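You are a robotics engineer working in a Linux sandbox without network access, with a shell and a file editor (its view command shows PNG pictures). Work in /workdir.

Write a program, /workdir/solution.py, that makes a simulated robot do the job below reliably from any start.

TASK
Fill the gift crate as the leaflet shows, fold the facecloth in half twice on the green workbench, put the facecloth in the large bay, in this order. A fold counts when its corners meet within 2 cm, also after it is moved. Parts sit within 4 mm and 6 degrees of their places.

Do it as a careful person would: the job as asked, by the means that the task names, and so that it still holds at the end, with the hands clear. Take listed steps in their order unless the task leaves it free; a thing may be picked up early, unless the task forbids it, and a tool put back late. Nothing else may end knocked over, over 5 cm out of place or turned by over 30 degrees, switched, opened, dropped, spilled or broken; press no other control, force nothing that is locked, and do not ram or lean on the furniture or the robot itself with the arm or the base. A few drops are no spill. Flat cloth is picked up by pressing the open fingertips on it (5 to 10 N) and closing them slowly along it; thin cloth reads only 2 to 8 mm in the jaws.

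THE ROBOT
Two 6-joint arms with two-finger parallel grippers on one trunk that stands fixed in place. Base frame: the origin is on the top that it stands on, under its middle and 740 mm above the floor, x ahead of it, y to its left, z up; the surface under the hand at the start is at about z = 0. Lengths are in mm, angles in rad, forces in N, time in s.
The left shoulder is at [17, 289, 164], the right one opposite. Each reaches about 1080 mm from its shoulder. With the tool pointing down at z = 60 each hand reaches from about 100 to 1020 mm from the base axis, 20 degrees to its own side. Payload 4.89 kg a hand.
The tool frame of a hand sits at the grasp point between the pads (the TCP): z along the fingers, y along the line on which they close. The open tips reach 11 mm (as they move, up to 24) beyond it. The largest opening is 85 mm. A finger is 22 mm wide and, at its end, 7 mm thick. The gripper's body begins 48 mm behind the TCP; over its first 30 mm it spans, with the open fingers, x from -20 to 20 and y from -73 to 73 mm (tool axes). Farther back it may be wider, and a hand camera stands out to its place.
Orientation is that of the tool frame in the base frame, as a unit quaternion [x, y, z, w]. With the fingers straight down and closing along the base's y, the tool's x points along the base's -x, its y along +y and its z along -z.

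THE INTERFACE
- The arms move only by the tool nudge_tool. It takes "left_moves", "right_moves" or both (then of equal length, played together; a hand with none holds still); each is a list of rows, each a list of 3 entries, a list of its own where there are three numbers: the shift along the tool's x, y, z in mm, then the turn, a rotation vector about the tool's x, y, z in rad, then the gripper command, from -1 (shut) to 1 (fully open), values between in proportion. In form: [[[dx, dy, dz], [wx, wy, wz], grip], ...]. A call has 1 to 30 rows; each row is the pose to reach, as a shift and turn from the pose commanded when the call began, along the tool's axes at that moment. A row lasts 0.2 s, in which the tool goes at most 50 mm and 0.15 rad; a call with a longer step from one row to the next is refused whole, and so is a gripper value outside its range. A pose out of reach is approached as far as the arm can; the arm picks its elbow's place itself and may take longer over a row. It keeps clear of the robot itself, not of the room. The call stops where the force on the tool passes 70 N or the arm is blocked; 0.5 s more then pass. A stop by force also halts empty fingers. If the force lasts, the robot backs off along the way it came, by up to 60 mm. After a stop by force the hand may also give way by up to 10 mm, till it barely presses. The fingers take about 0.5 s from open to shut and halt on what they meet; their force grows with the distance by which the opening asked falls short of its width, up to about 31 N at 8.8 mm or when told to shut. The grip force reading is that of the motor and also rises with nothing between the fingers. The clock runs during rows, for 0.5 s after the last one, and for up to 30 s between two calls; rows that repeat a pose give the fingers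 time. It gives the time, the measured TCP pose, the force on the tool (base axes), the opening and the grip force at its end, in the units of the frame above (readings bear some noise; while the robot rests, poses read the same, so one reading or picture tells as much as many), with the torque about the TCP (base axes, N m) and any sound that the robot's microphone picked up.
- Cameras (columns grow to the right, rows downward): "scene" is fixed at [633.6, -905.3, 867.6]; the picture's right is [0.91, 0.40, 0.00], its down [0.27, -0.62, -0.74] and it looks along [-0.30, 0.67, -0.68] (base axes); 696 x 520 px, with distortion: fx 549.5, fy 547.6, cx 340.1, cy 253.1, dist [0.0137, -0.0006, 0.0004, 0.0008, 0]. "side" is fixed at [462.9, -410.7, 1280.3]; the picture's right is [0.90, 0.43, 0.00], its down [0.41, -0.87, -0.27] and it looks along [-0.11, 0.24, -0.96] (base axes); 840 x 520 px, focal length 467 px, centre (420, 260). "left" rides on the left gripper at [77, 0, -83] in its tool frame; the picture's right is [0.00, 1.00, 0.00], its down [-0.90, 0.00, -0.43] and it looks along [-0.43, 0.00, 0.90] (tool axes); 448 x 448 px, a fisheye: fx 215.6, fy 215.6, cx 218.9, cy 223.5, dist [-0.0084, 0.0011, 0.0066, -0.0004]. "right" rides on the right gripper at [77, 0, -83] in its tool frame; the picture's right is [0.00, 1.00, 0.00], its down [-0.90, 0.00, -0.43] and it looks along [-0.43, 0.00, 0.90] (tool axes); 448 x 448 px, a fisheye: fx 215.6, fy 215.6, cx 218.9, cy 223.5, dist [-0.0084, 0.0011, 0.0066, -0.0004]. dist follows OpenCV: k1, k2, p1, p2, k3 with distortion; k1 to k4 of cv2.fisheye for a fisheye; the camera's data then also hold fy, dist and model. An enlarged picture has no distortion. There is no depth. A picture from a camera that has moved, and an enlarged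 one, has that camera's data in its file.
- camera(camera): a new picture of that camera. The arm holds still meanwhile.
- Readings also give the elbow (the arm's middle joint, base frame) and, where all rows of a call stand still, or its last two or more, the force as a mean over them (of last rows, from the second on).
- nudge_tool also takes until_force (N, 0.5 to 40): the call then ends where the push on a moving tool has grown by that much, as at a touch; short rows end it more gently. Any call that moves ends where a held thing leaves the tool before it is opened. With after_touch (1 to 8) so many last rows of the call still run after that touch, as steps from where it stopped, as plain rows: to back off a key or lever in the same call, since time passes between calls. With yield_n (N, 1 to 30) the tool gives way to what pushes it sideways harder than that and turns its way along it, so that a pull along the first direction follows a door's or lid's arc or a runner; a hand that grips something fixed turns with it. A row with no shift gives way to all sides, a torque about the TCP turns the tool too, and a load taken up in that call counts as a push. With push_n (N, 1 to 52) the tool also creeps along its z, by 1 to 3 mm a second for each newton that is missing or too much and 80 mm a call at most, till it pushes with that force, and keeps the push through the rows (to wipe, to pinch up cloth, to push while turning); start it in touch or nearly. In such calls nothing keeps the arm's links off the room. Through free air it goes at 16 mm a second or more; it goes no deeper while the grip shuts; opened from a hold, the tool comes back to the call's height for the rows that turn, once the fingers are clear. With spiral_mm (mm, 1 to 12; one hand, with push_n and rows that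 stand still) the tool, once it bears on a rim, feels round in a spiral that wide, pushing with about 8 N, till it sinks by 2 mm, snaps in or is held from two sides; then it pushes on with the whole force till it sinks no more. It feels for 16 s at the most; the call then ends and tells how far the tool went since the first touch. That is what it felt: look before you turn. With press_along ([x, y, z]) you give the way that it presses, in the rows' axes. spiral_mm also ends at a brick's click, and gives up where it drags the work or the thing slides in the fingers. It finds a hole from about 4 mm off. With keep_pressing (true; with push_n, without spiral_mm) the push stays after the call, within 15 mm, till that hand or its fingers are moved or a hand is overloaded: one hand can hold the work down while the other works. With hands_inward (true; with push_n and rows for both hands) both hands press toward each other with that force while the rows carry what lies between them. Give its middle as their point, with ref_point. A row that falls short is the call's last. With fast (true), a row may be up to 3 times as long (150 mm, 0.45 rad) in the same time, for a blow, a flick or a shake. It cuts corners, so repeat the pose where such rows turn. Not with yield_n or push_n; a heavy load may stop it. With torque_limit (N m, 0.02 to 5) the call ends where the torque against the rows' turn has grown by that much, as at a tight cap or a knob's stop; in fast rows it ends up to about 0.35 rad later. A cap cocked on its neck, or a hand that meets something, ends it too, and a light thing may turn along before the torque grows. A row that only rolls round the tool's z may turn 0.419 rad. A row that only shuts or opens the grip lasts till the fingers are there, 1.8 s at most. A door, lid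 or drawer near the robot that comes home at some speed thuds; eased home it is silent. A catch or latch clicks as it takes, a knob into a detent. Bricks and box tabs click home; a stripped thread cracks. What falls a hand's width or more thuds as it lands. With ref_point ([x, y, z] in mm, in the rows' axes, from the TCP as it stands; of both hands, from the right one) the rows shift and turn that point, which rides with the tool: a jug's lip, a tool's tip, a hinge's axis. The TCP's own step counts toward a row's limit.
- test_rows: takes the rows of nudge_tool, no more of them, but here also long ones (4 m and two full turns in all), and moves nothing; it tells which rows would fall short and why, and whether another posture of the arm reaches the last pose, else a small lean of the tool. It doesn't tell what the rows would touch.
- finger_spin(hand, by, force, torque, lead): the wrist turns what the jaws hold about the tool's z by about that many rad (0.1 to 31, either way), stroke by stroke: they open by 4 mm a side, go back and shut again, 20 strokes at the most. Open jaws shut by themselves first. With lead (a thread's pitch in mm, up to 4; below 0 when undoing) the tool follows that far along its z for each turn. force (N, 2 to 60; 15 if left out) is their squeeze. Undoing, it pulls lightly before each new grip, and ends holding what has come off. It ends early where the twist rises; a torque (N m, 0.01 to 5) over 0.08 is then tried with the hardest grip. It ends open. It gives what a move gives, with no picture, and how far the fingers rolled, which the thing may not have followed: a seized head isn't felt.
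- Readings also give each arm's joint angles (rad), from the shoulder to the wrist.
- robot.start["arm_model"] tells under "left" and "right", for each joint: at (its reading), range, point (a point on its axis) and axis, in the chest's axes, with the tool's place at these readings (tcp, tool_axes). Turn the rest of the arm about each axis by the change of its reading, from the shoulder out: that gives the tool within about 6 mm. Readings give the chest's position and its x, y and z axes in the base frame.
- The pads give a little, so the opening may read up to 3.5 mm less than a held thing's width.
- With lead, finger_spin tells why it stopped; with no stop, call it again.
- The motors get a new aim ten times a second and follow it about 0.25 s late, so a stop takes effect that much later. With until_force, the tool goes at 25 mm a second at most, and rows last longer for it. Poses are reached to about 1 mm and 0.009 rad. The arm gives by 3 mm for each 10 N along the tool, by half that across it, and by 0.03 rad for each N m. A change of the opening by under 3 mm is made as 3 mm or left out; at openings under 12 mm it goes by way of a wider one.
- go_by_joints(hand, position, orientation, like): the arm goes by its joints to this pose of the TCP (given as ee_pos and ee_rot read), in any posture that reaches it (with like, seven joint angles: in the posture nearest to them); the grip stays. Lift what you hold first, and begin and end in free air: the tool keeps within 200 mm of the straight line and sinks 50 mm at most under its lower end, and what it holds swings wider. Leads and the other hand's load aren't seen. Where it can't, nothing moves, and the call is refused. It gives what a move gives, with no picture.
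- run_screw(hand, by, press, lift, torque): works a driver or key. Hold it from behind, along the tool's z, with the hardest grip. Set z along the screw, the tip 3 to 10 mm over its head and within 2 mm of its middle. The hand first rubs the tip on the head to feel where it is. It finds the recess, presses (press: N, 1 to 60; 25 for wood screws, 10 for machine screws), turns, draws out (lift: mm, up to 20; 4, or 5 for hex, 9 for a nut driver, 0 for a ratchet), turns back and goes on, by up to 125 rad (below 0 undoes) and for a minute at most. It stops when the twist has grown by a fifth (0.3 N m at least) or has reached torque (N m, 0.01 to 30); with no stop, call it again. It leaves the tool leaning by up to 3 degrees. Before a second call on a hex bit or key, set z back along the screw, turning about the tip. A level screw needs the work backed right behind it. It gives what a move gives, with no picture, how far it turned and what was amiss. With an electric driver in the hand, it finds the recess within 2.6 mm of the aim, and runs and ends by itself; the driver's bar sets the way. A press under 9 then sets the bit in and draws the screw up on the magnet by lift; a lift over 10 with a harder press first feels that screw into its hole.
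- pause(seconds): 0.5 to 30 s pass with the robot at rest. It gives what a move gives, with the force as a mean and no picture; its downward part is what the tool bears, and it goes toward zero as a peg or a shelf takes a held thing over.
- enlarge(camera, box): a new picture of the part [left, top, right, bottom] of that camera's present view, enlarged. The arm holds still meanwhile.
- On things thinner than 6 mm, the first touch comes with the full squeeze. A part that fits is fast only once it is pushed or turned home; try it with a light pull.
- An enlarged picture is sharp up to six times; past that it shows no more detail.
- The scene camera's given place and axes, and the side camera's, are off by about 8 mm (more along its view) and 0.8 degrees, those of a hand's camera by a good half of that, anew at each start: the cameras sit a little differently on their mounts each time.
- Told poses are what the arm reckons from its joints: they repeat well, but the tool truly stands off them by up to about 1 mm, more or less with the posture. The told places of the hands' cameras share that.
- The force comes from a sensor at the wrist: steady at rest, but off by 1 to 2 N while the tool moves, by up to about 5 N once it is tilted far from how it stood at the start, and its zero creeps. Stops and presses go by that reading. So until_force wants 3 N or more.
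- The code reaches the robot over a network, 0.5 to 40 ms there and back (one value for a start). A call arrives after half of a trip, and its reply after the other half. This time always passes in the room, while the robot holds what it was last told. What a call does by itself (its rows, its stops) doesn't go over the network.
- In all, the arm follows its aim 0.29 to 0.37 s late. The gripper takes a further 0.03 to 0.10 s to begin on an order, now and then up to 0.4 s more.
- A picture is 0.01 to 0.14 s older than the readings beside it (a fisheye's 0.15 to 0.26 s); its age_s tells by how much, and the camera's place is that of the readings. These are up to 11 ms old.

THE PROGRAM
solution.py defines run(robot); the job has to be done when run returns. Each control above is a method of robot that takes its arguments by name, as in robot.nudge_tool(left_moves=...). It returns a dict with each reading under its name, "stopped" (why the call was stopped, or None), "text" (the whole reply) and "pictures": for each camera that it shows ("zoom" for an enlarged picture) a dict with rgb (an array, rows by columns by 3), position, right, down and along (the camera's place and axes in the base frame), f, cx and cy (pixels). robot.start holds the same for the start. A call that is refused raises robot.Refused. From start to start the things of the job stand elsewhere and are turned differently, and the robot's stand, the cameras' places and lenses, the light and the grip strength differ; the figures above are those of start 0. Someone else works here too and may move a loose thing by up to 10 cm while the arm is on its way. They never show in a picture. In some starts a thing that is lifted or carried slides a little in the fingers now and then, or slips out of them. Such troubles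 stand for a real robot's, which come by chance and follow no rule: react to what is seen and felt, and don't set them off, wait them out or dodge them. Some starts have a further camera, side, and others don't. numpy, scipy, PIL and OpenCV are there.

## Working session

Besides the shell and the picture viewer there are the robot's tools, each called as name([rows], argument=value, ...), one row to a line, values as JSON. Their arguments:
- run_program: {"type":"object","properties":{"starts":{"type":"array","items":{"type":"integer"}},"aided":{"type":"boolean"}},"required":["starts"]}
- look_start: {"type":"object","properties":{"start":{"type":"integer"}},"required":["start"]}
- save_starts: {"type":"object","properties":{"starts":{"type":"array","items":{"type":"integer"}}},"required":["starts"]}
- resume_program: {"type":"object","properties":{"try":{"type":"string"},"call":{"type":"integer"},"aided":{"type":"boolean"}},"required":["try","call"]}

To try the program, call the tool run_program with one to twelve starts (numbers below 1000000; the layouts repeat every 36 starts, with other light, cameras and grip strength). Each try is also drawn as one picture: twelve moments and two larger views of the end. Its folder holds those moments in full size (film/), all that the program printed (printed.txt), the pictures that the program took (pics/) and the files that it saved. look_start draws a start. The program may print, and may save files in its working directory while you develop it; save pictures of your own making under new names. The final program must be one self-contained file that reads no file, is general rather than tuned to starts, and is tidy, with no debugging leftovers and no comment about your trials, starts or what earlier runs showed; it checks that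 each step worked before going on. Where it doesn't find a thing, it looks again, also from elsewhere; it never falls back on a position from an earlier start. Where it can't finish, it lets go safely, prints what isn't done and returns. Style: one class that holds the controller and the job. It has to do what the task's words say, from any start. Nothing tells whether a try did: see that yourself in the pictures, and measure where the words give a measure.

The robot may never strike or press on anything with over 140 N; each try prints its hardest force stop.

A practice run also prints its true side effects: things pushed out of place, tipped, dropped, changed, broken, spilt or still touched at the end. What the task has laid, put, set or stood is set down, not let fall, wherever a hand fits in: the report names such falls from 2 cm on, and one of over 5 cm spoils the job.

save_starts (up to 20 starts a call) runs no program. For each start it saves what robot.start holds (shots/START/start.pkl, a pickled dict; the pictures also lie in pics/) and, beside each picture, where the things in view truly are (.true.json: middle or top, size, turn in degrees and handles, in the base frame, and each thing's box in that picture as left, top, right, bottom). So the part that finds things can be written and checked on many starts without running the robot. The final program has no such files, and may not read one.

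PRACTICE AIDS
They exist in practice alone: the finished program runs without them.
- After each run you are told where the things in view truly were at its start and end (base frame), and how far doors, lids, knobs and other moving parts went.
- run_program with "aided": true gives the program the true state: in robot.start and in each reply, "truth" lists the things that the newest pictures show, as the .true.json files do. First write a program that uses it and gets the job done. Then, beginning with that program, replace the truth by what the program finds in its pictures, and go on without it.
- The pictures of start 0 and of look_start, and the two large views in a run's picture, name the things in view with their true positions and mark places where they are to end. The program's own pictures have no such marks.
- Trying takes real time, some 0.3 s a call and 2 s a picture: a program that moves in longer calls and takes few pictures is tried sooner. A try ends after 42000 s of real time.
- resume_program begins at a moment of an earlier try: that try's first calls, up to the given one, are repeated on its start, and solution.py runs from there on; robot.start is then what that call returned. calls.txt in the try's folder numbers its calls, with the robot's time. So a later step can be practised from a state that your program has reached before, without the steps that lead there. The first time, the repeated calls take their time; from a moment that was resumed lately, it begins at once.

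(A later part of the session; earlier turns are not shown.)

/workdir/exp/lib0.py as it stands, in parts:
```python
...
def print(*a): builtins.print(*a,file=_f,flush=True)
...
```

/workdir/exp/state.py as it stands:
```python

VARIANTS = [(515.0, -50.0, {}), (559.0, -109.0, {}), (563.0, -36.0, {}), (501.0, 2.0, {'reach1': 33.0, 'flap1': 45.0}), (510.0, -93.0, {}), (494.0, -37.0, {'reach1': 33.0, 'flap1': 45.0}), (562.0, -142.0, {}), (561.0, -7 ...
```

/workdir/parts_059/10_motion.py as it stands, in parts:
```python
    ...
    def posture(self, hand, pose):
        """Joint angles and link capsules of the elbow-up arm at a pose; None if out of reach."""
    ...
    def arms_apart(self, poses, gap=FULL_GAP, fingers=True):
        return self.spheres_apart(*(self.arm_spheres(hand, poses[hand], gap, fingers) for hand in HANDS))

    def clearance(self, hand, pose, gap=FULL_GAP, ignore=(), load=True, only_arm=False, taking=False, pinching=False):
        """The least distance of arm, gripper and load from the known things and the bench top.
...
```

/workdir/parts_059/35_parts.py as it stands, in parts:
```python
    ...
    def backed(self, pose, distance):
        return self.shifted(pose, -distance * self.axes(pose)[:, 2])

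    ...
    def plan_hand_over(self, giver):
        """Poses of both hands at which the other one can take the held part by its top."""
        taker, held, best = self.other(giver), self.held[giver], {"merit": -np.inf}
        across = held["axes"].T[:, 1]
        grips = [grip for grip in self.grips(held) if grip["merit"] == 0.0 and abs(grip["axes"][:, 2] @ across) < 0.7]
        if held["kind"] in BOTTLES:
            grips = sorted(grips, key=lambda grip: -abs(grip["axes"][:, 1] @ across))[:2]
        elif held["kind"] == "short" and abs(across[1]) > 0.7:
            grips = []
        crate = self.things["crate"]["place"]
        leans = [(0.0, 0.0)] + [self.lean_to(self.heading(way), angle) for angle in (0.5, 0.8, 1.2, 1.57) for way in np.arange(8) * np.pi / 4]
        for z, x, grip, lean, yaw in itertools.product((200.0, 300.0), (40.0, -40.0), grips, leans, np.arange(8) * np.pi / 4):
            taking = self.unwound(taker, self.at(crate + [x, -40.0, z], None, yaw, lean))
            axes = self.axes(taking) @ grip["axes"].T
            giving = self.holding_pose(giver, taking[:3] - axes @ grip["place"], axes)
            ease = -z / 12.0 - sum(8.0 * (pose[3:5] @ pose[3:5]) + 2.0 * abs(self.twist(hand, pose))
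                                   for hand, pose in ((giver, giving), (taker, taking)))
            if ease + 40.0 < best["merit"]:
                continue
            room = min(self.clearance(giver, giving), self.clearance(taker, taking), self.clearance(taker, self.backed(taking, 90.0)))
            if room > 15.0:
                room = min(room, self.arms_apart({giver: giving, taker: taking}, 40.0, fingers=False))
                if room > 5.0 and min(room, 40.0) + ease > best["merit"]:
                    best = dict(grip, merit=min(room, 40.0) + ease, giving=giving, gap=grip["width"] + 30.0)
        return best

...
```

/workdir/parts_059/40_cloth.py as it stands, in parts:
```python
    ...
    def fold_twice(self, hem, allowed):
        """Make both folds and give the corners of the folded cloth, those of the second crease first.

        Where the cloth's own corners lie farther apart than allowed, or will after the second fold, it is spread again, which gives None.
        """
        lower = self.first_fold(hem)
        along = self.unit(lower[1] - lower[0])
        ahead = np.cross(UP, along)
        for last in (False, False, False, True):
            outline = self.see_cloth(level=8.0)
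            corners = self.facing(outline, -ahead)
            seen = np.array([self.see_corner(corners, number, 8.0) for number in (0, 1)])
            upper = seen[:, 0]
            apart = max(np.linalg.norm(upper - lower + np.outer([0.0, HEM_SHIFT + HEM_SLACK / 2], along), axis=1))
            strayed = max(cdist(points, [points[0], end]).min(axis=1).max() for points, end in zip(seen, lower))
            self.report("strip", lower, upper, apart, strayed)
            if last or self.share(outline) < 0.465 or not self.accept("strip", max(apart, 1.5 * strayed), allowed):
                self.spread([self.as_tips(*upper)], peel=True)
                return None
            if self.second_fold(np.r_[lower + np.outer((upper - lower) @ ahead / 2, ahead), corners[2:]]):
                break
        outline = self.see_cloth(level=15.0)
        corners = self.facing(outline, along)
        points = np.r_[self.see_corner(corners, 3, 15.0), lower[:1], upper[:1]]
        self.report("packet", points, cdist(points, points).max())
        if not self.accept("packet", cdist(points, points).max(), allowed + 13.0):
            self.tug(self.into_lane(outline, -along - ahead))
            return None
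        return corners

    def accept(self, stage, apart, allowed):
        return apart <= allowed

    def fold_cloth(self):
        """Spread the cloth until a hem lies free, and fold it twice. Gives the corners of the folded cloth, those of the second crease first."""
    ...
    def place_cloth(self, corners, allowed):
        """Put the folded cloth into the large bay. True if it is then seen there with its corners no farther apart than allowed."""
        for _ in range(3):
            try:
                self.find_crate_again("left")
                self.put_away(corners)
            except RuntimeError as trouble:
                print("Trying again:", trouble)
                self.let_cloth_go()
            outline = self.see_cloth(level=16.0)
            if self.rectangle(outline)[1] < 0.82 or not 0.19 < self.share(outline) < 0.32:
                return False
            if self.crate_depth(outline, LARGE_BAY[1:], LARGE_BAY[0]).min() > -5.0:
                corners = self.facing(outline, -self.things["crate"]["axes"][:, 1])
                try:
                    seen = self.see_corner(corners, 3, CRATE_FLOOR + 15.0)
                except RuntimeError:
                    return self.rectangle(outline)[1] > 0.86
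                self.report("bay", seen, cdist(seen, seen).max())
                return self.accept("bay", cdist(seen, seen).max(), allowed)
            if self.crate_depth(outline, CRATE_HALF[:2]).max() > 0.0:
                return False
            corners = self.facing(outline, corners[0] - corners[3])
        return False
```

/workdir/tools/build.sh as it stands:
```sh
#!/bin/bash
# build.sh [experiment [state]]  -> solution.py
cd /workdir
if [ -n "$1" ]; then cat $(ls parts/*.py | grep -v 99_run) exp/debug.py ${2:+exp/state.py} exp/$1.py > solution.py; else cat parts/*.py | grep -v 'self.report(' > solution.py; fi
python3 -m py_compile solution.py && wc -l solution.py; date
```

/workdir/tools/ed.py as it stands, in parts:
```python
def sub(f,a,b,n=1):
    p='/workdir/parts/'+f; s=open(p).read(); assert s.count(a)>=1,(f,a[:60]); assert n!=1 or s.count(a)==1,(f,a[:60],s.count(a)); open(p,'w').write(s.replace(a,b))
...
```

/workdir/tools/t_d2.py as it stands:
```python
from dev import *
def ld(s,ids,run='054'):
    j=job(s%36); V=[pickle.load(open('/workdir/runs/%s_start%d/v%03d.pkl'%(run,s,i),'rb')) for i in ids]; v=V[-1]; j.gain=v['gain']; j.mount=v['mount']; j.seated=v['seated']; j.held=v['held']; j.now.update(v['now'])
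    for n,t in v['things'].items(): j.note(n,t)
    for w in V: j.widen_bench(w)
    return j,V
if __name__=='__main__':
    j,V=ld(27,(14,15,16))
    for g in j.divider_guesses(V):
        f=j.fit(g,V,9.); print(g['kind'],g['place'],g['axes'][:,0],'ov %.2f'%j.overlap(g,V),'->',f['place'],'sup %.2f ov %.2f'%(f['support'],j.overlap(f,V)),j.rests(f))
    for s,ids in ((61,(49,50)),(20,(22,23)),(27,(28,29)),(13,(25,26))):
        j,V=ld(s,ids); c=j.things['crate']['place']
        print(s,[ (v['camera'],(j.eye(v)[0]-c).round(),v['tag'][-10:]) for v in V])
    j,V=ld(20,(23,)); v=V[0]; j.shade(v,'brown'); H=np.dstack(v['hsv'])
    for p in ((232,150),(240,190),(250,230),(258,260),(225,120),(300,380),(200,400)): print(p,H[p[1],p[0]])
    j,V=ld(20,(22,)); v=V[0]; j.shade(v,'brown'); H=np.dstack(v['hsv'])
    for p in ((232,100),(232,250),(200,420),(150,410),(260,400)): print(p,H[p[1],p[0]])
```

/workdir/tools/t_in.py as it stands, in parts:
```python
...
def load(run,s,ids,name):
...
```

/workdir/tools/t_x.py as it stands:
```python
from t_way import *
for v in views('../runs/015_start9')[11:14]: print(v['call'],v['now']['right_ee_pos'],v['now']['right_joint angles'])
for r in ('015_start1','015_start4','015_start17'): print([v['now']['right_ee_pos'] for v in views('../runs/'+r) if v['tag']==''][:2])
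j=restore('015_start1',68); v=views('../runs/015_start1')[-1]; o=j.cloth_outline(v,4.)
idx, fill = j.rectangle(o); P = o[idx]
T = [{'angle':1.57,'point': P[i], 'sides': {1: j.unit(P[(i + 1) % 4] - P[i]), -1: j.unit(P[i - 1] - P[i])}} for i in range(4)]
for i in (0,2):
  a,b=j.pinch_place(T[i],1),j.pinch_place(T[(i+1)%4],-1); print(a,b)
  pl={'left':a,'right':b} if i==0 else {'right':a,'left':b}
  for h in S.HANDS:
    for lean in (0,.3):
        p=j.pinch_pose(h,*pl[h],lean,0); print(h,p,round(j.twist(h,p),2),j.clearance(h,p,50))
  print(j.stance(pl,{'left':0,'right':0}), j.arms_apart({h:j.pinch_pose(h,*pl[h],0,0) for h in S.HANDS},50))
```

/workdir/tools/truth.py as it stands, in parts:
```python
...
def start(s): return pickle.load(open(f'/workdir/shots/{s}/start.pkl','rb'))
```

```bash
cd /workdir; grep -n "blocked\|no clear way" runs/059_start*/log.txt | cut -c1-220; f=$(grep -l "was blocked" runs/059_start*/log.txt); n=$(grep -n "was blocked" $f | head -1 | cut -d: -f1); sed -n "$((n-14)),$((n+14))p" $f | cut -c1-200; sed -n 76,115p parts/10_motion.py; sed -n 186,351p parts/10_motion.py
```

```text
runs/059_start10/log.txt:72:     STOP 114  the arm was blocked (upper arm on something outsi [610.5, 33.1, 273.4, -0.01, 0.76, -0.0] [1.7, 0.6, 2.1]
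runs/059_start10/log.txt:74:PRINT Trying again: the left arm was stopped: stopped in row 5 (left hand): the arm was blocked (upper arm on something outside); the commanded pose is now the measured one
runs/059_start4/log.txt:236:PRINT Trying again: no clear way for the left arm
runs/059_start4/log.txt:239:PRINT Trying again: no clear way for the left arm
runs/059_start4/log.txt:242:PRINT Trying again: no clear way for the left arm
      = False
    > dig_out call 94 t 176.7 long 0
      = False
    > lift call 94 t 176.7 long 0 ['..', '..']
       note v25 long 0 long@[499.9, -61.1, 31.4] z[0.832, -0.554, -0.028] yaw56.7 sup0.91 TRUE [499.0, -61.0, 32.0] yaw -123.0 tilt 89
      > take call 97 t 183.3 left long@[499.9, -61.1, 31.4] z[0.832, -0.554, -0.028] yaw56.7 sup0.91 .. [543.83, 4.25, 42.49, -0.15, 0.13, -0.58]
         shut [544.1, 4.5, 42.7, -0.15, 0.13, -0.58] 11.3 [0.4, 0.0, 1.0]
      = left
    = left
  > hand_over call 103 t 192.2 left
     carried v27 long@[544.0, -43.7, 186.3] z[0.714, -0.004, -0.7] yaw90.0 sup0.85 moved [1.02, -0.64, 0.46] gap 10.7 TRUE [543.0, -43.0, 187.0] yaw -90.0 tilt 46
    > take call 108 t 202.0 right long@[544.0, -43.7, 186.3] z[0.714, -0.004, -0.7] yaw90.0 sup0.00 .. [529.68, -43.66, 200.3, -0.0, -0.8, 1.57]
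       shut [529.4, -43.1, 200.3, -0.01, -0.79, 1.57] 4.1 [0.0, -2.0, -0.7]
       shut [529.5, -43.1, 200.4, -0.01, -0.79, 1.57] 4.1 [-0.5, -1.8, -0.7]
     STOP 114  the arm was blocked (upper arm on something outsi [610.5, 33.1, 273.4, -0.01, 0.76, -0.0] [1.7, 0.6, 2.1]
SHORT 114 left hand out of reach, approached as far as the arm can: row 5 (row 5: joint 3 at its end (1 is at the shoulder); short by 5.0 mm and 0.0 rad) [610.5, 33.1, 273.4, -0.01, 0.76, -0.0] [529.6
PRINT Trying again: the left arm was stopped: stopped in row 5 (left hand): the arm was blocked (upper arm on something outside); the commanded pose is now the measured one
  > set_down call 114 t 212.2 right
     STOP 117  the force on the tool changed by as much as was a [488.9, -263.3, 45.1, -0.0, 0.0, 1.57] [0.1, -0.9, 1.4]
     note v27 long 0 long@[488.9, -263.9, 24.9] z[0.0, -0.001, -1.0] yaw90.0 sup0.00 TRUE [489.0, -263.0, 26.0] yaw -90.0 tilt 0
  > pick call 119 t 224.7 long
     note v27 leaflet leaflet@[229.4, -0.5, -0.0] z[0.0, 0.0, 1.0] yaw-19.0 sup0.70 TRUE [230.0, 0.0, 133.0] yaw 71.0 tilt 0
    > inspect call 119 t 224.7 long 0
       note v30 long 0 long@[488.5, -264.1, 26.0] z[0.0, 0.0, 1.0] yaw89.9 sup0.68 TRUE [489.0, -263.0, 26.0] yaw -90.0 tilt 0
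      = ['..', '..', '..']
    > clear_round call 128 t 234.4 long 0
      = False
    > drag call 128 t 234.4 long 0
      = False
        twist = self.twist(hand, pose)
        return self.at(pose, None, self.wrap(pose[5] - twist, self.outward(hand, pose)) + twist, pose[3:5])

    def posture(self, hand, pose):
        """Joint angles and link capsules of the elbow-up arm at a pose; None if out of reach."""
        side = 1.0 if hand == "right" else -1.0
        axes, base = self.axes(pose), self.base(hand)
        wrist = pose[:3] - 242.0 * axes[:, 2]
        if np.linalg.norm((wrist - base)[:2]) < 150.0:
            return None
        heading = self.outward(hand, wrist)
        ahead = self.heading(heading)
        inward = side * np.cross(UP, ahead)
        cross = side * np.cross(axes[:, 2], inward)
        if np.linalg.norm(cross) < 0.25:
            return None
        cross = self.unit(cross)
        knuckle = wrist - 100.0 * cross
        forearm_end = knuckle - 127.0 * inward
        out, rise = (forearm_end - base) @ ahead, forearm_end[2] - base[2]
        span = np.hypot(out, rise)
        if not 170.0 < span < 795.0:
            return None
        shoulder_lean = np.arctan2(out, rise) - np.arccos((425.0**2 + span**2 - 392.0**2) / (850.0 * span))
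        elbow_bend = np.pi - np.arccos((425.0**2 + 392.0**2 - span**2) / (850.0 * 392.0))
        pitch = shoulder_lean + elbow_bend - np.arctan2(cross @ ahead, cross[2]) + np.pi / 2
        bend = np.arccos(np.clip(axes[:, 2] @ inward, -1.0, 1.0))
        roll = side * np.arctan2(cross @ axes[:, 1], -cross @ axes[:, 0])
        joints = np.array([side * heading, shoulder_lean, 0.0, elbow_bend, pitch, bend, roll])
        limits = np.array(self.start["arm_model"][hand]["range"])
        if np.any((joints < limits[:, 0] + 0.03)[[0, 1, 3, 4, 5, 6]] | (joints > limits[:, 1] - 0.03)[[0, 1, 3, 4, 5, 6]]):
            return None
        shoulder = base + 138.0 * inward
        elbow = shoulder + 425.0 * (np.sin(shoulder_lean) * ahead + np.cos(shoulder_lean) * UP)
        camera = pose[:3] + axes @ [80.0, 0.0, -98.0]
        links = [(shoulder, elbow, 59.0), (shoulder + 20.0 * inward, base, 62.0), (elbow + 9.0 * inward, elbow - 111.0 * inward, 57.0),
                 (elbow - 131.0 * inward, forearm_end, 41.0), (forearm_end - 20.0 * inward, knuckle + 5.0 * inward, 43.0),
                 (knuckle - 10.0 * cross, wrist + 10.0 * cross, 43.0), (wrist - 20.0 * axes[:, 2], pose[:3] - 115.0 * axes[:, 2], 42.0),
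                 (camera, pose[:3] - 125.0 * axes[:, 2], 26.0)]
        return {"joints": joints, "links": links}
    def way_clearance(self, hand, path, gap, floor=-np.inf):
        """The least clearance along a path, from the things and from the other arm; it ends early under the floor."""
        other, least = self.other(hand), np.inf
        spheres = self.arm_spheres(other, self.pose(other), self.gap[other])
        for a, b in zip(path, path[1:]):
            for pose in np.linspace(a, b, 2 + int(np.linalg.norm((b - a) * [1, 1, 1, 200, 200, 100]) / 30))[1:]:
                apart = self.spheres_apart(self.arm_spheres(hand, pose, gap), spheres)
                least = min(least, self.clearance(hand, pose, gap), apart - 18.0)
                if least <= floor:
                    return least
        return least

    def ways(self, hand, here, goal):
        """Paths from one pose to another: up, across and down at first, then by ever other detours."""
        top = max(here[2], goal[2])
        for pull, rise in sorted(itertools.product((0.0, 70.0, 140.0, -80.0), (0.0, 30.0, 70.0, 130.0, 210.0, 300.0)),
                                 key=lambda way: abs(way[0]) + way[1]):
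            ends = [self.at(pose, min(top + rise, max(top, 480.0)), pose[5], pose[3:5]) for pose in (here, goal)]
            middle = (ends[0] + ends[1]) / 2
            middle = self.shifted(middle, pull * self.unit((self.base(hand) - middle[:3]) * [1, 1, 0]))
            if min(here[2], goal[2]) > 230.0 and not pull and not rise:
                yield [here, goal]
            yield [here, ends[0], middle, ends[1], goal]
        chance = np.random.default_rng(0)
        for spread in np.linspace(60.0, 220.0, 250):
            vias = [self.shifted(pose, chance.uniform(-spread, spread, 3) + 60.0 * UP) for pose in (here, goal)]
            yield [here, *(self.at(via, max(via[2], 160.0), via[5], via[3:5]) for via in vias), goal]

    def plan_way(self, hand, goal, gap):
        """The first of the ways that keeps clear, or else the clearest, and its clearance."""
        here, best = self.pose(hand), (-np.inf, [goal])
        wanted = min(28.0, self.clearance(hand, here, gap), self.way_clearance(hand, [goal, goal], gap)) - 4.0
        for number, path in enumerate(self.ways(hand, here, goal)):
            least = self.way_clearance(hand, path, gap, best[0] + 1.0)
            if least > best[0] + 1.0:
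                best = (least, [pose for before, pose in zip(path, path[1:]) if np.abs(pose - before).max() > 1e-6] or [goal])
            if best[0] >= wanted or (number >= 24 and best[0] > 12.0):
                break
        return best

    # ------------------------------------------------------------------ moving

    def call(self, name, **arguments):
        try:
            reply = getattr(self.robot, name)(**arguments)
        except self.robot.Refused as refusal:
            raise RuntimeError(f"the robot refused a call: {refusal}") from refusal
        self.now.update(reply)
        self.at_rest = name in ("pause", "camera", "enlarge")
        return reply

    def tool(self, hand):
        """The measured place and axes of a tool."""
        return np.array(self.now[hand + "_ee_pos"], float), Rotation.from_quat(self.now[hand + "_ee_rot"]).as_matrix()

    def pose(self, hand):
        return self.pose_of(hand, *self.tool(hand))

    def opening(self, hand):
        return self.now[hand + "_finger_gap"]

    def row(self, hand, shift=(0.0, 0.0, 0.0), turn=(0.0, 0.0, 0.0)):
        return [[float(v) for v in shift], [float(v) for v in turn], float(2.0 * self.gap[hand] / FULL_GAP - 1.0)]

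    def drive(self, paths, step=46.0, **options):
        """Lead one or both hands through equally many poses. True if they got to the end."""
        paths = {hand: [np.asarray(pose, float) for pose in path] for hand, path in paths.items()}
        last = {hand: self.pose(hand) for hand in paths}
        for _ in range(40):
            last = {hand: self.near(self.pose(hand), last[hand]) for hand in paths}
            origin = {hand: self.tool(hand) for hand in paths}
            rows = {hand: [] for hand in paths}
            first = next(iter(paths))
            while paths[first] and len(rows[first]) < 30:
                ways = {hand: path[0] - last[hand] for hand, path in paths.items()}
                count = max(1, int(np.ceil(max(max(np.linalg.norm(way[:3]) / step,
                                                   (np.linalg.norm(way[3:5]) + abs(way[5])) / min(0.135, step / 110))
                                               for way in ways.values()))))
                for hand, (place, axes) in origin.items():
                    last[hand] = last[hand] + ways[hand] / count
                    turn = Rotation.from_matrix(axes.T @ self.axes(last[hand])).as_rotvec()
                    rows[hand].append(self.row(hand, axes.T @ (last[hand][:3] - place), turn))
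                    if count == 1:
                        paths[hand].pop(0)
                if max(np.linalg.norm(made[-1][1]) for made in rows.values()) > 2.3:
                    break
            if self.call("nudge_tool", **{hand + "_moves": made for hand, made in rows.items()}, **options)["stopped"]:
                return False
            if any(np.linalg.norm(self.tool(hand)[0] - last[hand][:3]) > 16.0 for hand in paths):
                self.now["stopped"] = "it cannot get there"
                return False
            if not paths[first]:
                return True
        return False

    def move(self, hand, *path, gap=None, **options):
        if gap is not None:
            self.gap[hand] = float(gap)
        return self.drive({hand: path}, **options)

    def set_gap(self, hands, gap, rows=1, **options):
        """Open or shut one or both grippers where they stand; more rows make it slower."""
        moves = {}
        for hand in [hands] if isinstance(hands, str) else hands:
            moves[hand + "_moves"] = []
            for between in np.linspace(self.gap[hand], gap, rows + 1)[1:]:
                self.gap[hand] = float(between)
                moves[hand + "_moves"].append(self.row(hand))
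        return self.call("nudge_tool", **moves, **options)

    def go(self, hand, *path, **options):
        if not self.move(hand, *path, **options):
            raise RuntimeError(f"the {hand} arm was stopped: {self.now['stopped']}")

    def go_exactly(self, hand, goal, **options):
        for _ in range(3):
            self.go(hand, goal, **options)
            if np.abs((self.pose(hand) - goal) * [1, 1, 0.5, 60, 60, 120]).max() < 0.15:
                break

    def back_out(self, hand):
        """Bring a hand that stands too near to something, or at the end of its reach, step by step to where it has more room."""
        def room(pose):
            return self.way_clearance(hand, [pose, pose], self.gap[hand])

        home, path = self.home(hand), [self.pose(hand)]
        while len(path) < 8 and room(path[-1]) < 15.0:
            poses = [self.shifted(path[-1], 25.0 * self.unit(way)) for way in itertools.product((0, -1, 1), (0, -1, 1), (0, 1))]
            path.append(max(poses, key=lambda pose: room(pose) - np.linalg.norm((pose - home)[:3]) / 50.0))
        self.move(hand, *path, step=20.0)

    def travel(self, hand, goal, gap=None):
        """Go to a pose by a way that keeps clear of everything known; an empty other hand makes room."""
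        goal = self.unwound(hand, goal)
        widest = max(self.gap[hand], gap or 0.0)
        least, path = self.plan_way(hand, goal, widest)
        if least < 10.0 and not self.held[self.other(hand)] and not self.parked(self.other(hand)) and not self.parked(hand, goal):
            self.park(self.other(hand))
            least, path = self.plan_way(hand, goal, widest)
        if least < -4.0:
            self.back_out(hand)
            least, path = self.plan_way(hand, goal, widest)
        if least < -4.0:
            raise RuntimeError(f"no clear way for the {hand} arm")
        self.go(hand, *path, gap=gap, step=36.0 if self.held[hand] else 46.0)

    def home(self, hand):
        """A pose out of the way: as far to the arm's own side as the things there allow."""
        side = 1.0 if hand == "left" else -1.0
        poses = [self.at(self.base(hand) + 430.0 * self.heading(-side * angle), 420.0) for angle in (-0.1, 0.1, 0.3, 0.5, 0.7)]
        return max(poses, key=lambda pose: min(self.clearance(hand, pose, only_arm=True), 35.0))

    def parked(self, hand, pose=None):
        return np.linalg.norm((self.pose(hand) if pose is None else pose)[:3] - self.home(hand)[:3]) < 30.0

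    def park(self, hand):
        if not self.parked(hand):
            self.travel(hand, self.home(hand))

    def right_arms(self):
        """Bring an arm that stands in another posture into the one with the elbow up."""
        for hand in HANDS:
            posture = self.posture(hand, self.pose(hand))
            if posture is None or np.abs(posture["joints"] - self.now[hand + "_joint angles"]).max() > 0.4:
                self.call("go_by_joints", hand=hand, position=self.home(hand)[:3].tolist(), orientation=[0, 1, 0, 0],
                          like=self.posture(hand, self.home(hand))["joints"].tolist())
```

```bash
cd /workdir; sed -n 228,250p runs/059_start4/log.txt | cut -c1-200; cd tools; cat > /tmp/t1.py <<'EOF'
from t_in import *
j,V=ld(10,[27],'059')
p=np.array([610.5, 33.1, 273.4, -0.01, 0.76, -0.0])
for b in (0,-30,-60,-85):
    q=j.backed(p,b); print(b,q.round(1),{n:round(j.clearance('left',q,ignore=[m for m in j.obstacles if m!=n],only_arm=True),1) for n in ('leaflet','mast')}, j.posture('left',q)['joints'].round(2))
print(j.start['arm_model']['left']['range'])
EOF
PYTHONPATH=. python3 /tmp/t1.py; grep -h "LEAFLET MOVED" ../runs/059_start10/log.txt; grep -n "leaflet@" ../runs/059_start10/log.txt | cut -c1-170 | awk 'NR<4 || NR%8==0'
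```

```text
       note v99 short 1 short@[596.5, -4.0, 8.0] z[0.752, 0.659, -0.018] yaw131.2 sup0.98 TRUE [597.0, -3.0, 7.0] yaw 131.0 tilt 90
      > take call 337 t 531.1 right short@[596.5, -4.0, 8.0] z[0.752, 0.659, -0.018] yaw131.2 sup0.98 .. [610.15, 8.04, 27.93, -0.01, 0.01, 0.72]
         STOP 339  the force on the tool changed by as much as was a [610.5, 8.0, 23.8, -0.0, 0.0, 0.72] [-0.4, 0.5, 1.0]
         shut [611.4, 7.7, 26.9, -0.01, 0.0, 0.72] 45.3 [-0.4, 1.2, 5.8]
      = right
    = right
  > hand_over call 344 t 544.8 right
    > back_out call 345 t 552.0 left
PRINT Trying again: no clear way for the left arm
  > hand_over call 346 t 552.9 right
    > back_out call 347 t 559.5 left
PRINT Trying again: no clear way for the left arm
  > hand_over call 348 t 560.5 right
    > back_out call 349 t 567.4 left
PRINT Trying again: no clear way for the left arm
  > set_down call 350 t 568.4 right
     STOP 353  the force on the tool changed by as much as was a [622.5, 55.7, 27.3, -0.0, -0.01, -0.02] [-0.1, 0.4, 1.1]
     note v99 short 1 short@[604.0, 56.0, 8.0] z[1.0, -0.016, 0.001] yaw89.1 sup0.00 TRUE [605.0, 56.0, 7.0] yaw 88.0 tilt 90
  > pick call 355 t 582.3 short
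     note v99 leaflet leaflet@[235.1, 37.9, -0.0] z[0.0, 0.0, 1.0] yaw-7.5 sup0.66 TRUE [235.0, 39.0, 133.0] yaw 82.0 tilt 0
    > inspect call 355 t 582.3 short 1
       note v103 crate crate@[555.1, 57.4, 0.0] z[-0.0, 0.0, 1.0] yaw-1.5 sup0.98 TRUE [554.0, 59.0, 20.0] yaw 88.0 tilt 0
       note v103 short 1 short@[605.9, 55.2, 7.2] z[0.999, -0.038, 0.02] yaw87.8 sup0.97 TRUE [605.0, 56.0, 7.0] yaw 88.0 tilt 90
4:   note v1 leaflet leaflet@[230.1, -19.8, 3.2] z[-0.008, -0.003, 1.0] yaw-19.7 sup0.64 TRUE [227.0, -20.0, 133.0] yaw 71.0 tilt 0
8:   note v7 leaflet leaflet@[226.6, -20.8, -0.0] z[0.0, 0.0, 1.0] yaw-19.0 sup0.67 TRUE [227.0, -20.0, 133.0] yaw 71.0 tilt 0
13:       note v8 leaflet leaflet@[229.4, -0.5, -0.0] z[0.0, 0.0, 1.0] yaw-19.0 sup0.70
125:     note v59 leaflet leaflet@[229.4, -0.5, -0.0] z[0.0, 0.0, 1.0] yaw-19.0 sup0.70 TRUE [230.0, 0.0, 133.0] yaw 71.0 tilt 0
317:     note v138 leaflet leaflet@[229.4, -0.5, -0.0] z[0.0, 0.0, 1.0] yaw-19.0 sup0.70 TRUE [230.0, 0.0, 133.0] yaw 71.0 tilt 0
538:     note v224 leaflet leaflet@[229.4, -0.5, -0.0] z[0.0, 0.0, 1.0] yaw-19.0 sup0.70 TRUE [230.0, 0.0, 133.0] yaw 71.0 tilt 0Traceback (most recent call last):
  File "/tmp/t1.py", line 1, in <module>
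    from t_in import *
  File "/workdir/tools/t_in.py", line 2, in <module>
    from t_d2 import *
  File "/workdir/tools/t_d2.py", line 1, in <module>
    from dev import *
  File "/workdir/tools/dev.py", line 1, in <module>
    import sys,pickle,glob,types,numpy as np,cv2
ModuleNotFoundError: No module named 'cv2'
```

```bash
cd /workdir/tools; cp /tmp/t1.py t_x.py; python3 t_x.py; sed -n 113,116p ../runs/059_start10/calls.txt | cut -c1-300; python3 - <<'EOF'
import pickle
for i in (27,28):
    v=pickle.load(open('/workdir/runs/059_start10/v%03d.pkl'%i,'rb')); print(v['call'],v['now']['left_joint angles'],v['now']['left_ee_pos'],v['now']['left_elbow'],v['now']['right_elbow'])
EOF
```

```text
113 209.7 s nudge_tool
114 212.2 s nudge_tool
115 215.4 s nudge_tool
116 219.8 s nudge_tool
108 [0.349, 0.775, 0.0, 0.853, 0.89, 1.326, 0.25] [561.7, 32.0, 204.4] [336.8, 311.9, 468.2] [57.1, -414.0, 589.1]
122 [0.328, 0.988, 0.0, 0.279, 0.536, 1.34, 0.236] [610.6, 33.2, 273.3] [393.8, 299.0, 397.9] [108.1, -422.2, 585.8]Traceback (most recent call last):
  File "/workdir/tools/t_x.py", line 5, in <module>
    q=j.backed(p,b); print(b,q.round(1),{n:round(j.clearance('left',q,ignore=[m for m in j.obstacles if m!=n],only_arm=True),1) for n in ('leaflet','mast')}, j.posture('left',q)['joints'].round(2))
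                                                                                                                                                              ~~~~~~~~~~~~~~~~~~~^^^^^^^^^^
TypeError: 'NoneType' object is not subscriptable
```

```bash
cd /workdir/tools; cat > e4.py <<'EOF'
from ed import *
sub('35_parts.py','''            room = min(self.clearance(giver, giving), self.clearance(taker, taking), self.clearance(taker, self.backed(taking, 90.0)))
            if room > 15.0:
                room = min(room, self.arms_apart({giver: giving, taker: taking}, 40.0, fingers=False))
''','''            room = min(self.clearance(giver, giving), self.clearance(taker, taking))
            if room > 15.0:
                room = min(room, self.arms_apart({giver: giving, taker: taking}, 40.0, fingers=False),
                           self.clearance(giver, self.backed(giving, 95.0)), self.clearance(taker, self.backed(taking, 115.0)))
''')
sub('40_cloth.py','''not self.accept("strip", max(apart, 1.5 * strayed), allowed):''','''max(apart, 1.5 * strayed) > allowed:''')
sub('40_cloth.py','''if not self.accept("packet", cdist(points, points).max(), allowed + 13.0):''','''if cdist(points, points).max() > allowed + 13.0:''')
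sub('40_cloth.py','''    def accept(self, stage, apart, allowed):
        return apart <= allowed

''','')
sub('40_cloth.py','''return self.accept("bay", cdist(seen, seen).max(), allowed)''','''return cdist(seen, seen).max() <= allowed''')
EOF
python3 e4.py; ./build.sh; sed -n 1,60p t_c.py | cut -c1-220; (timeout 500 python3 t_c.py 1 2 10 > /tmp/c0.txt 2>&1 &); timeout 500 python3 t_c.py 11 4 9 > /tmp/c1.txt 2>&1; sleep 20; tail -n 8 /tmp/c0.txt /tmp/c1.txt | cut -c1-250
```

```text
2700 solution.py
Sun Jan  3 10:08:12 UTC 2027
# offline crate-phase dry run: leaflet slide, calibration poses, pick rooms, seat ways, watcher, hand-over
from fake import *
def dbg(j, h, kind, p, T, step):
    if os.environ.get('DBG'): print(kind, h, p['pose'].round(2), 'open', j.opening(h), [(round(j.clearance(h, j.seating_pose(h, step, w), j.opening(h) + 12, load=False), 1), j.seating_pose(h, step, w)[2:].round(2).tolist
import os
for s in map(int, sys.argv[1:]):
    j = scene(s); o = ['%2d' % s]; t0 = time.time()
    if 'leaflet' not in j.things: j.note('leaflet', j.thing('leaflet', j.things['crate']['place'] + [-325, -55, 0], j.turn([0, 0, -0.12])))
    j.note_leaflet(j.spot(j.things['leaflet']) - [6, 0, 0]); loose = {n: j.things[n] for n in j.loose()}
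    for n in loose: j.note(n, None)
    j.robot = Fake(j); j.now = dict(j.robot.st); L = j.things['leaflet']; j.leaflet_home = j.spot(L)
    j.measure_leaflet = lambda h: o.append('slid %s %s' % (h[0], (j.spot(j.things['leaflet']) - j.leaflet_home)[:2].round()))
    j.look = lambda *a: None; pk = j.park; np_ = [0]
    def park(h): np_[0] += not j.parked(h); pk(h)
    j.park = park
    try:
        if s % 36 == 6: p = j.home('right'); j.robot.st['right_ee_pos'] = list(p[:3]); j.now = dict(j.robot.st)
        j.travel('left', j.over('left', (490, 60), 540., 0., .3))
        reaches = ([-97.0, 100.0, 60.0], [20.0, 0.0, 190.0], [100.0, -250.0, 30.0], [60.0, -400.0, 30.0])
        j.make_room([("right", j.at(j.things["crate"]["place"] + r)) for r in reaches], ["left"]); j.park('left')
        n = 0; side = -1
        for x, y, z, yaw in ((-30.0, 150.0, 470.0, 0.2), (70.0, -110.0, 430.0, -1.4), (20.0, 0.0, 270.0, -2.9), (10.0, 30.0, 260.0, -1.5), (0.0, 0.0, 265.0, 0.1), (10.0, 40.0, 330.0, 1.2)):
            n += len(j.look_from('right', [j.things["crate"]["place"] + [x + out, side * y, z + rise] for rise in (0.0, 50.0) for out in (0.0, 50.0)], j.rim(), 25., [side * yaw, side * yaw * .8]))
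        o.append('cal %d' % n)
        for k, t in loose.items(): j.note(k, t)
        j.make_room_to_pick(j.loose())
        for step in S.STEPS:
            kind = step[0]
            if not j.loose(kind): o.append('%s?' % kind); j.seated.append(step); j.note('crate', j.things['crate']); continue
            plans = {n: j.plan_pick(n) for n in j.loose(kind)}; n = max(plans, key=lambda n: plans[n]['merit']); p = plans[n]; h = p['hand']; T = j.things[n]
            if p['room'] < 4: o.append('%s room %.0f' % (kind, p['room']))
            j.travel(h, j.backed(p['pose'], 85.), gap=p['gap']); j.note(n, None)
            j.held[h] = dict(j.thing(kind, -p['axes'].T @ p['place'], p['axes'].T), width=p['width']); j.gap[h] = p['width']; j.move(h, j.shifted(p['pose'], S.UP * 110)); dbg(j, h, kind, p, T, step)
            if j.plan_seating(h, step) is None:
                q = j.plan_hand_over(h); k = j.other(h); j.park(k); j.travel(h, q['giving']); tp = j.grip_pose(k, j.carried(h), q); j.travel(k, j.backed(tp, 110.), gap=q['gap']); j.move(k, tp)
                o.append('ho %s z%.0f' % (kind, tp[2])); j.held[k] = dict(j.thing(kind, -q['axes'].T @ q['place'], q['axes'].T), width=q['width']); j.held[h] = None; j.gap[k] = q['width']
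                j.move(h, j.backed(j.pose(h), 90.)); j.park(h); h = k
            way = j.plan_seating(h, step)
            if way is None: o.append('NOSEAT ' + kind)
            else:
                hover = j.seating_pose(h, step, way, 100. if kind in S.BOTTLES else 62.); beside = j.shifted(hover, 100.0 * j.things["crate"]["axes"][:, 0])
                if kind != 'long' and np.linalg.norm((j.pose(h) - hover)[:2]) > 60:
                    if j.clearance(h, beside, j.gap[h]) > 20: j.travel(h, beside)
                    else: o.append('direct')
                j.travel(h, hover); j.post_watcher(h, step, way)
            if kind == 'short' and np.linalg.norm(p['pose'][3:5]) > .3: o.append('swung')
            j.held[h] = None; j.seated.append(step); j.note('crate', j.things['crate'])
    except (RuntimeError, KeyError) as e: o.append('FAIL %s %s %s' % (e, [(f.name, f.line[-70:]) for f in traceback.extract_tb(e.__traceback__)[:-1]], [j.pose(h).round(1) for h in S.HANDS]))
    print(*o, 'parks %d' % np_[0], '%.0fs' % (time.time() - t0), sep=' | ', flush=True)
==> /tmp/c0.txt <==
 1 | slid l [ 0. 60.] | cal 5 | ho orange z200 | parks 5 | 10s
 2 | slid l [  0. 100.] | cal 5 | ho pink z200 | parks 5 | 9s
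10 | slid l [ 0. 20.] | cal 5 | ho orange z200 | ho purple z200 | parks 7 | 10s

==> /tmp/c1.txt <==
11 | slid l [ 25. 120.] | cal 6 | swung | ho teal z200 | ho orange z200 | parks 7 | 12s
 4 | cal 5 | parks 7 | 9s
 9 | slid l [ 0. 60.] | cal 5 | long room -2 | ho long z200 | parks 4 | 12s
```

```bash
cd /workdir/tools; (timeout 560 python3 t_c.py $(seq 0 2 35) > /tmp/c0.txt 2>&1 &); timeout 560 python3 t_c.py $(seq 1 2 35) > /tmp/c1.txt 2>&1; sleep 25; cat /tmp/c0.txt /tmp/c1.txt | wc -l; cat /tmp/c0.txt /tmp/c1.txt | grep "FAIL\|NOSEAT\|z300\|room" | cut -c1-200; cd ..; cp -r parts parts_060; tools/build.sh; grep -n "report\|accept" solution.py
```

```text
36
18 | cal 5 | short room 2 | ho purple z200 | parks 4 | 9s
 9 | slid l [ 0. 60.] | cal 5 | long room -2 | ho long z200 | parks 4 | 12s
2700 solution.py
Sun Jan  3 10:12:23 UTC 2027
```

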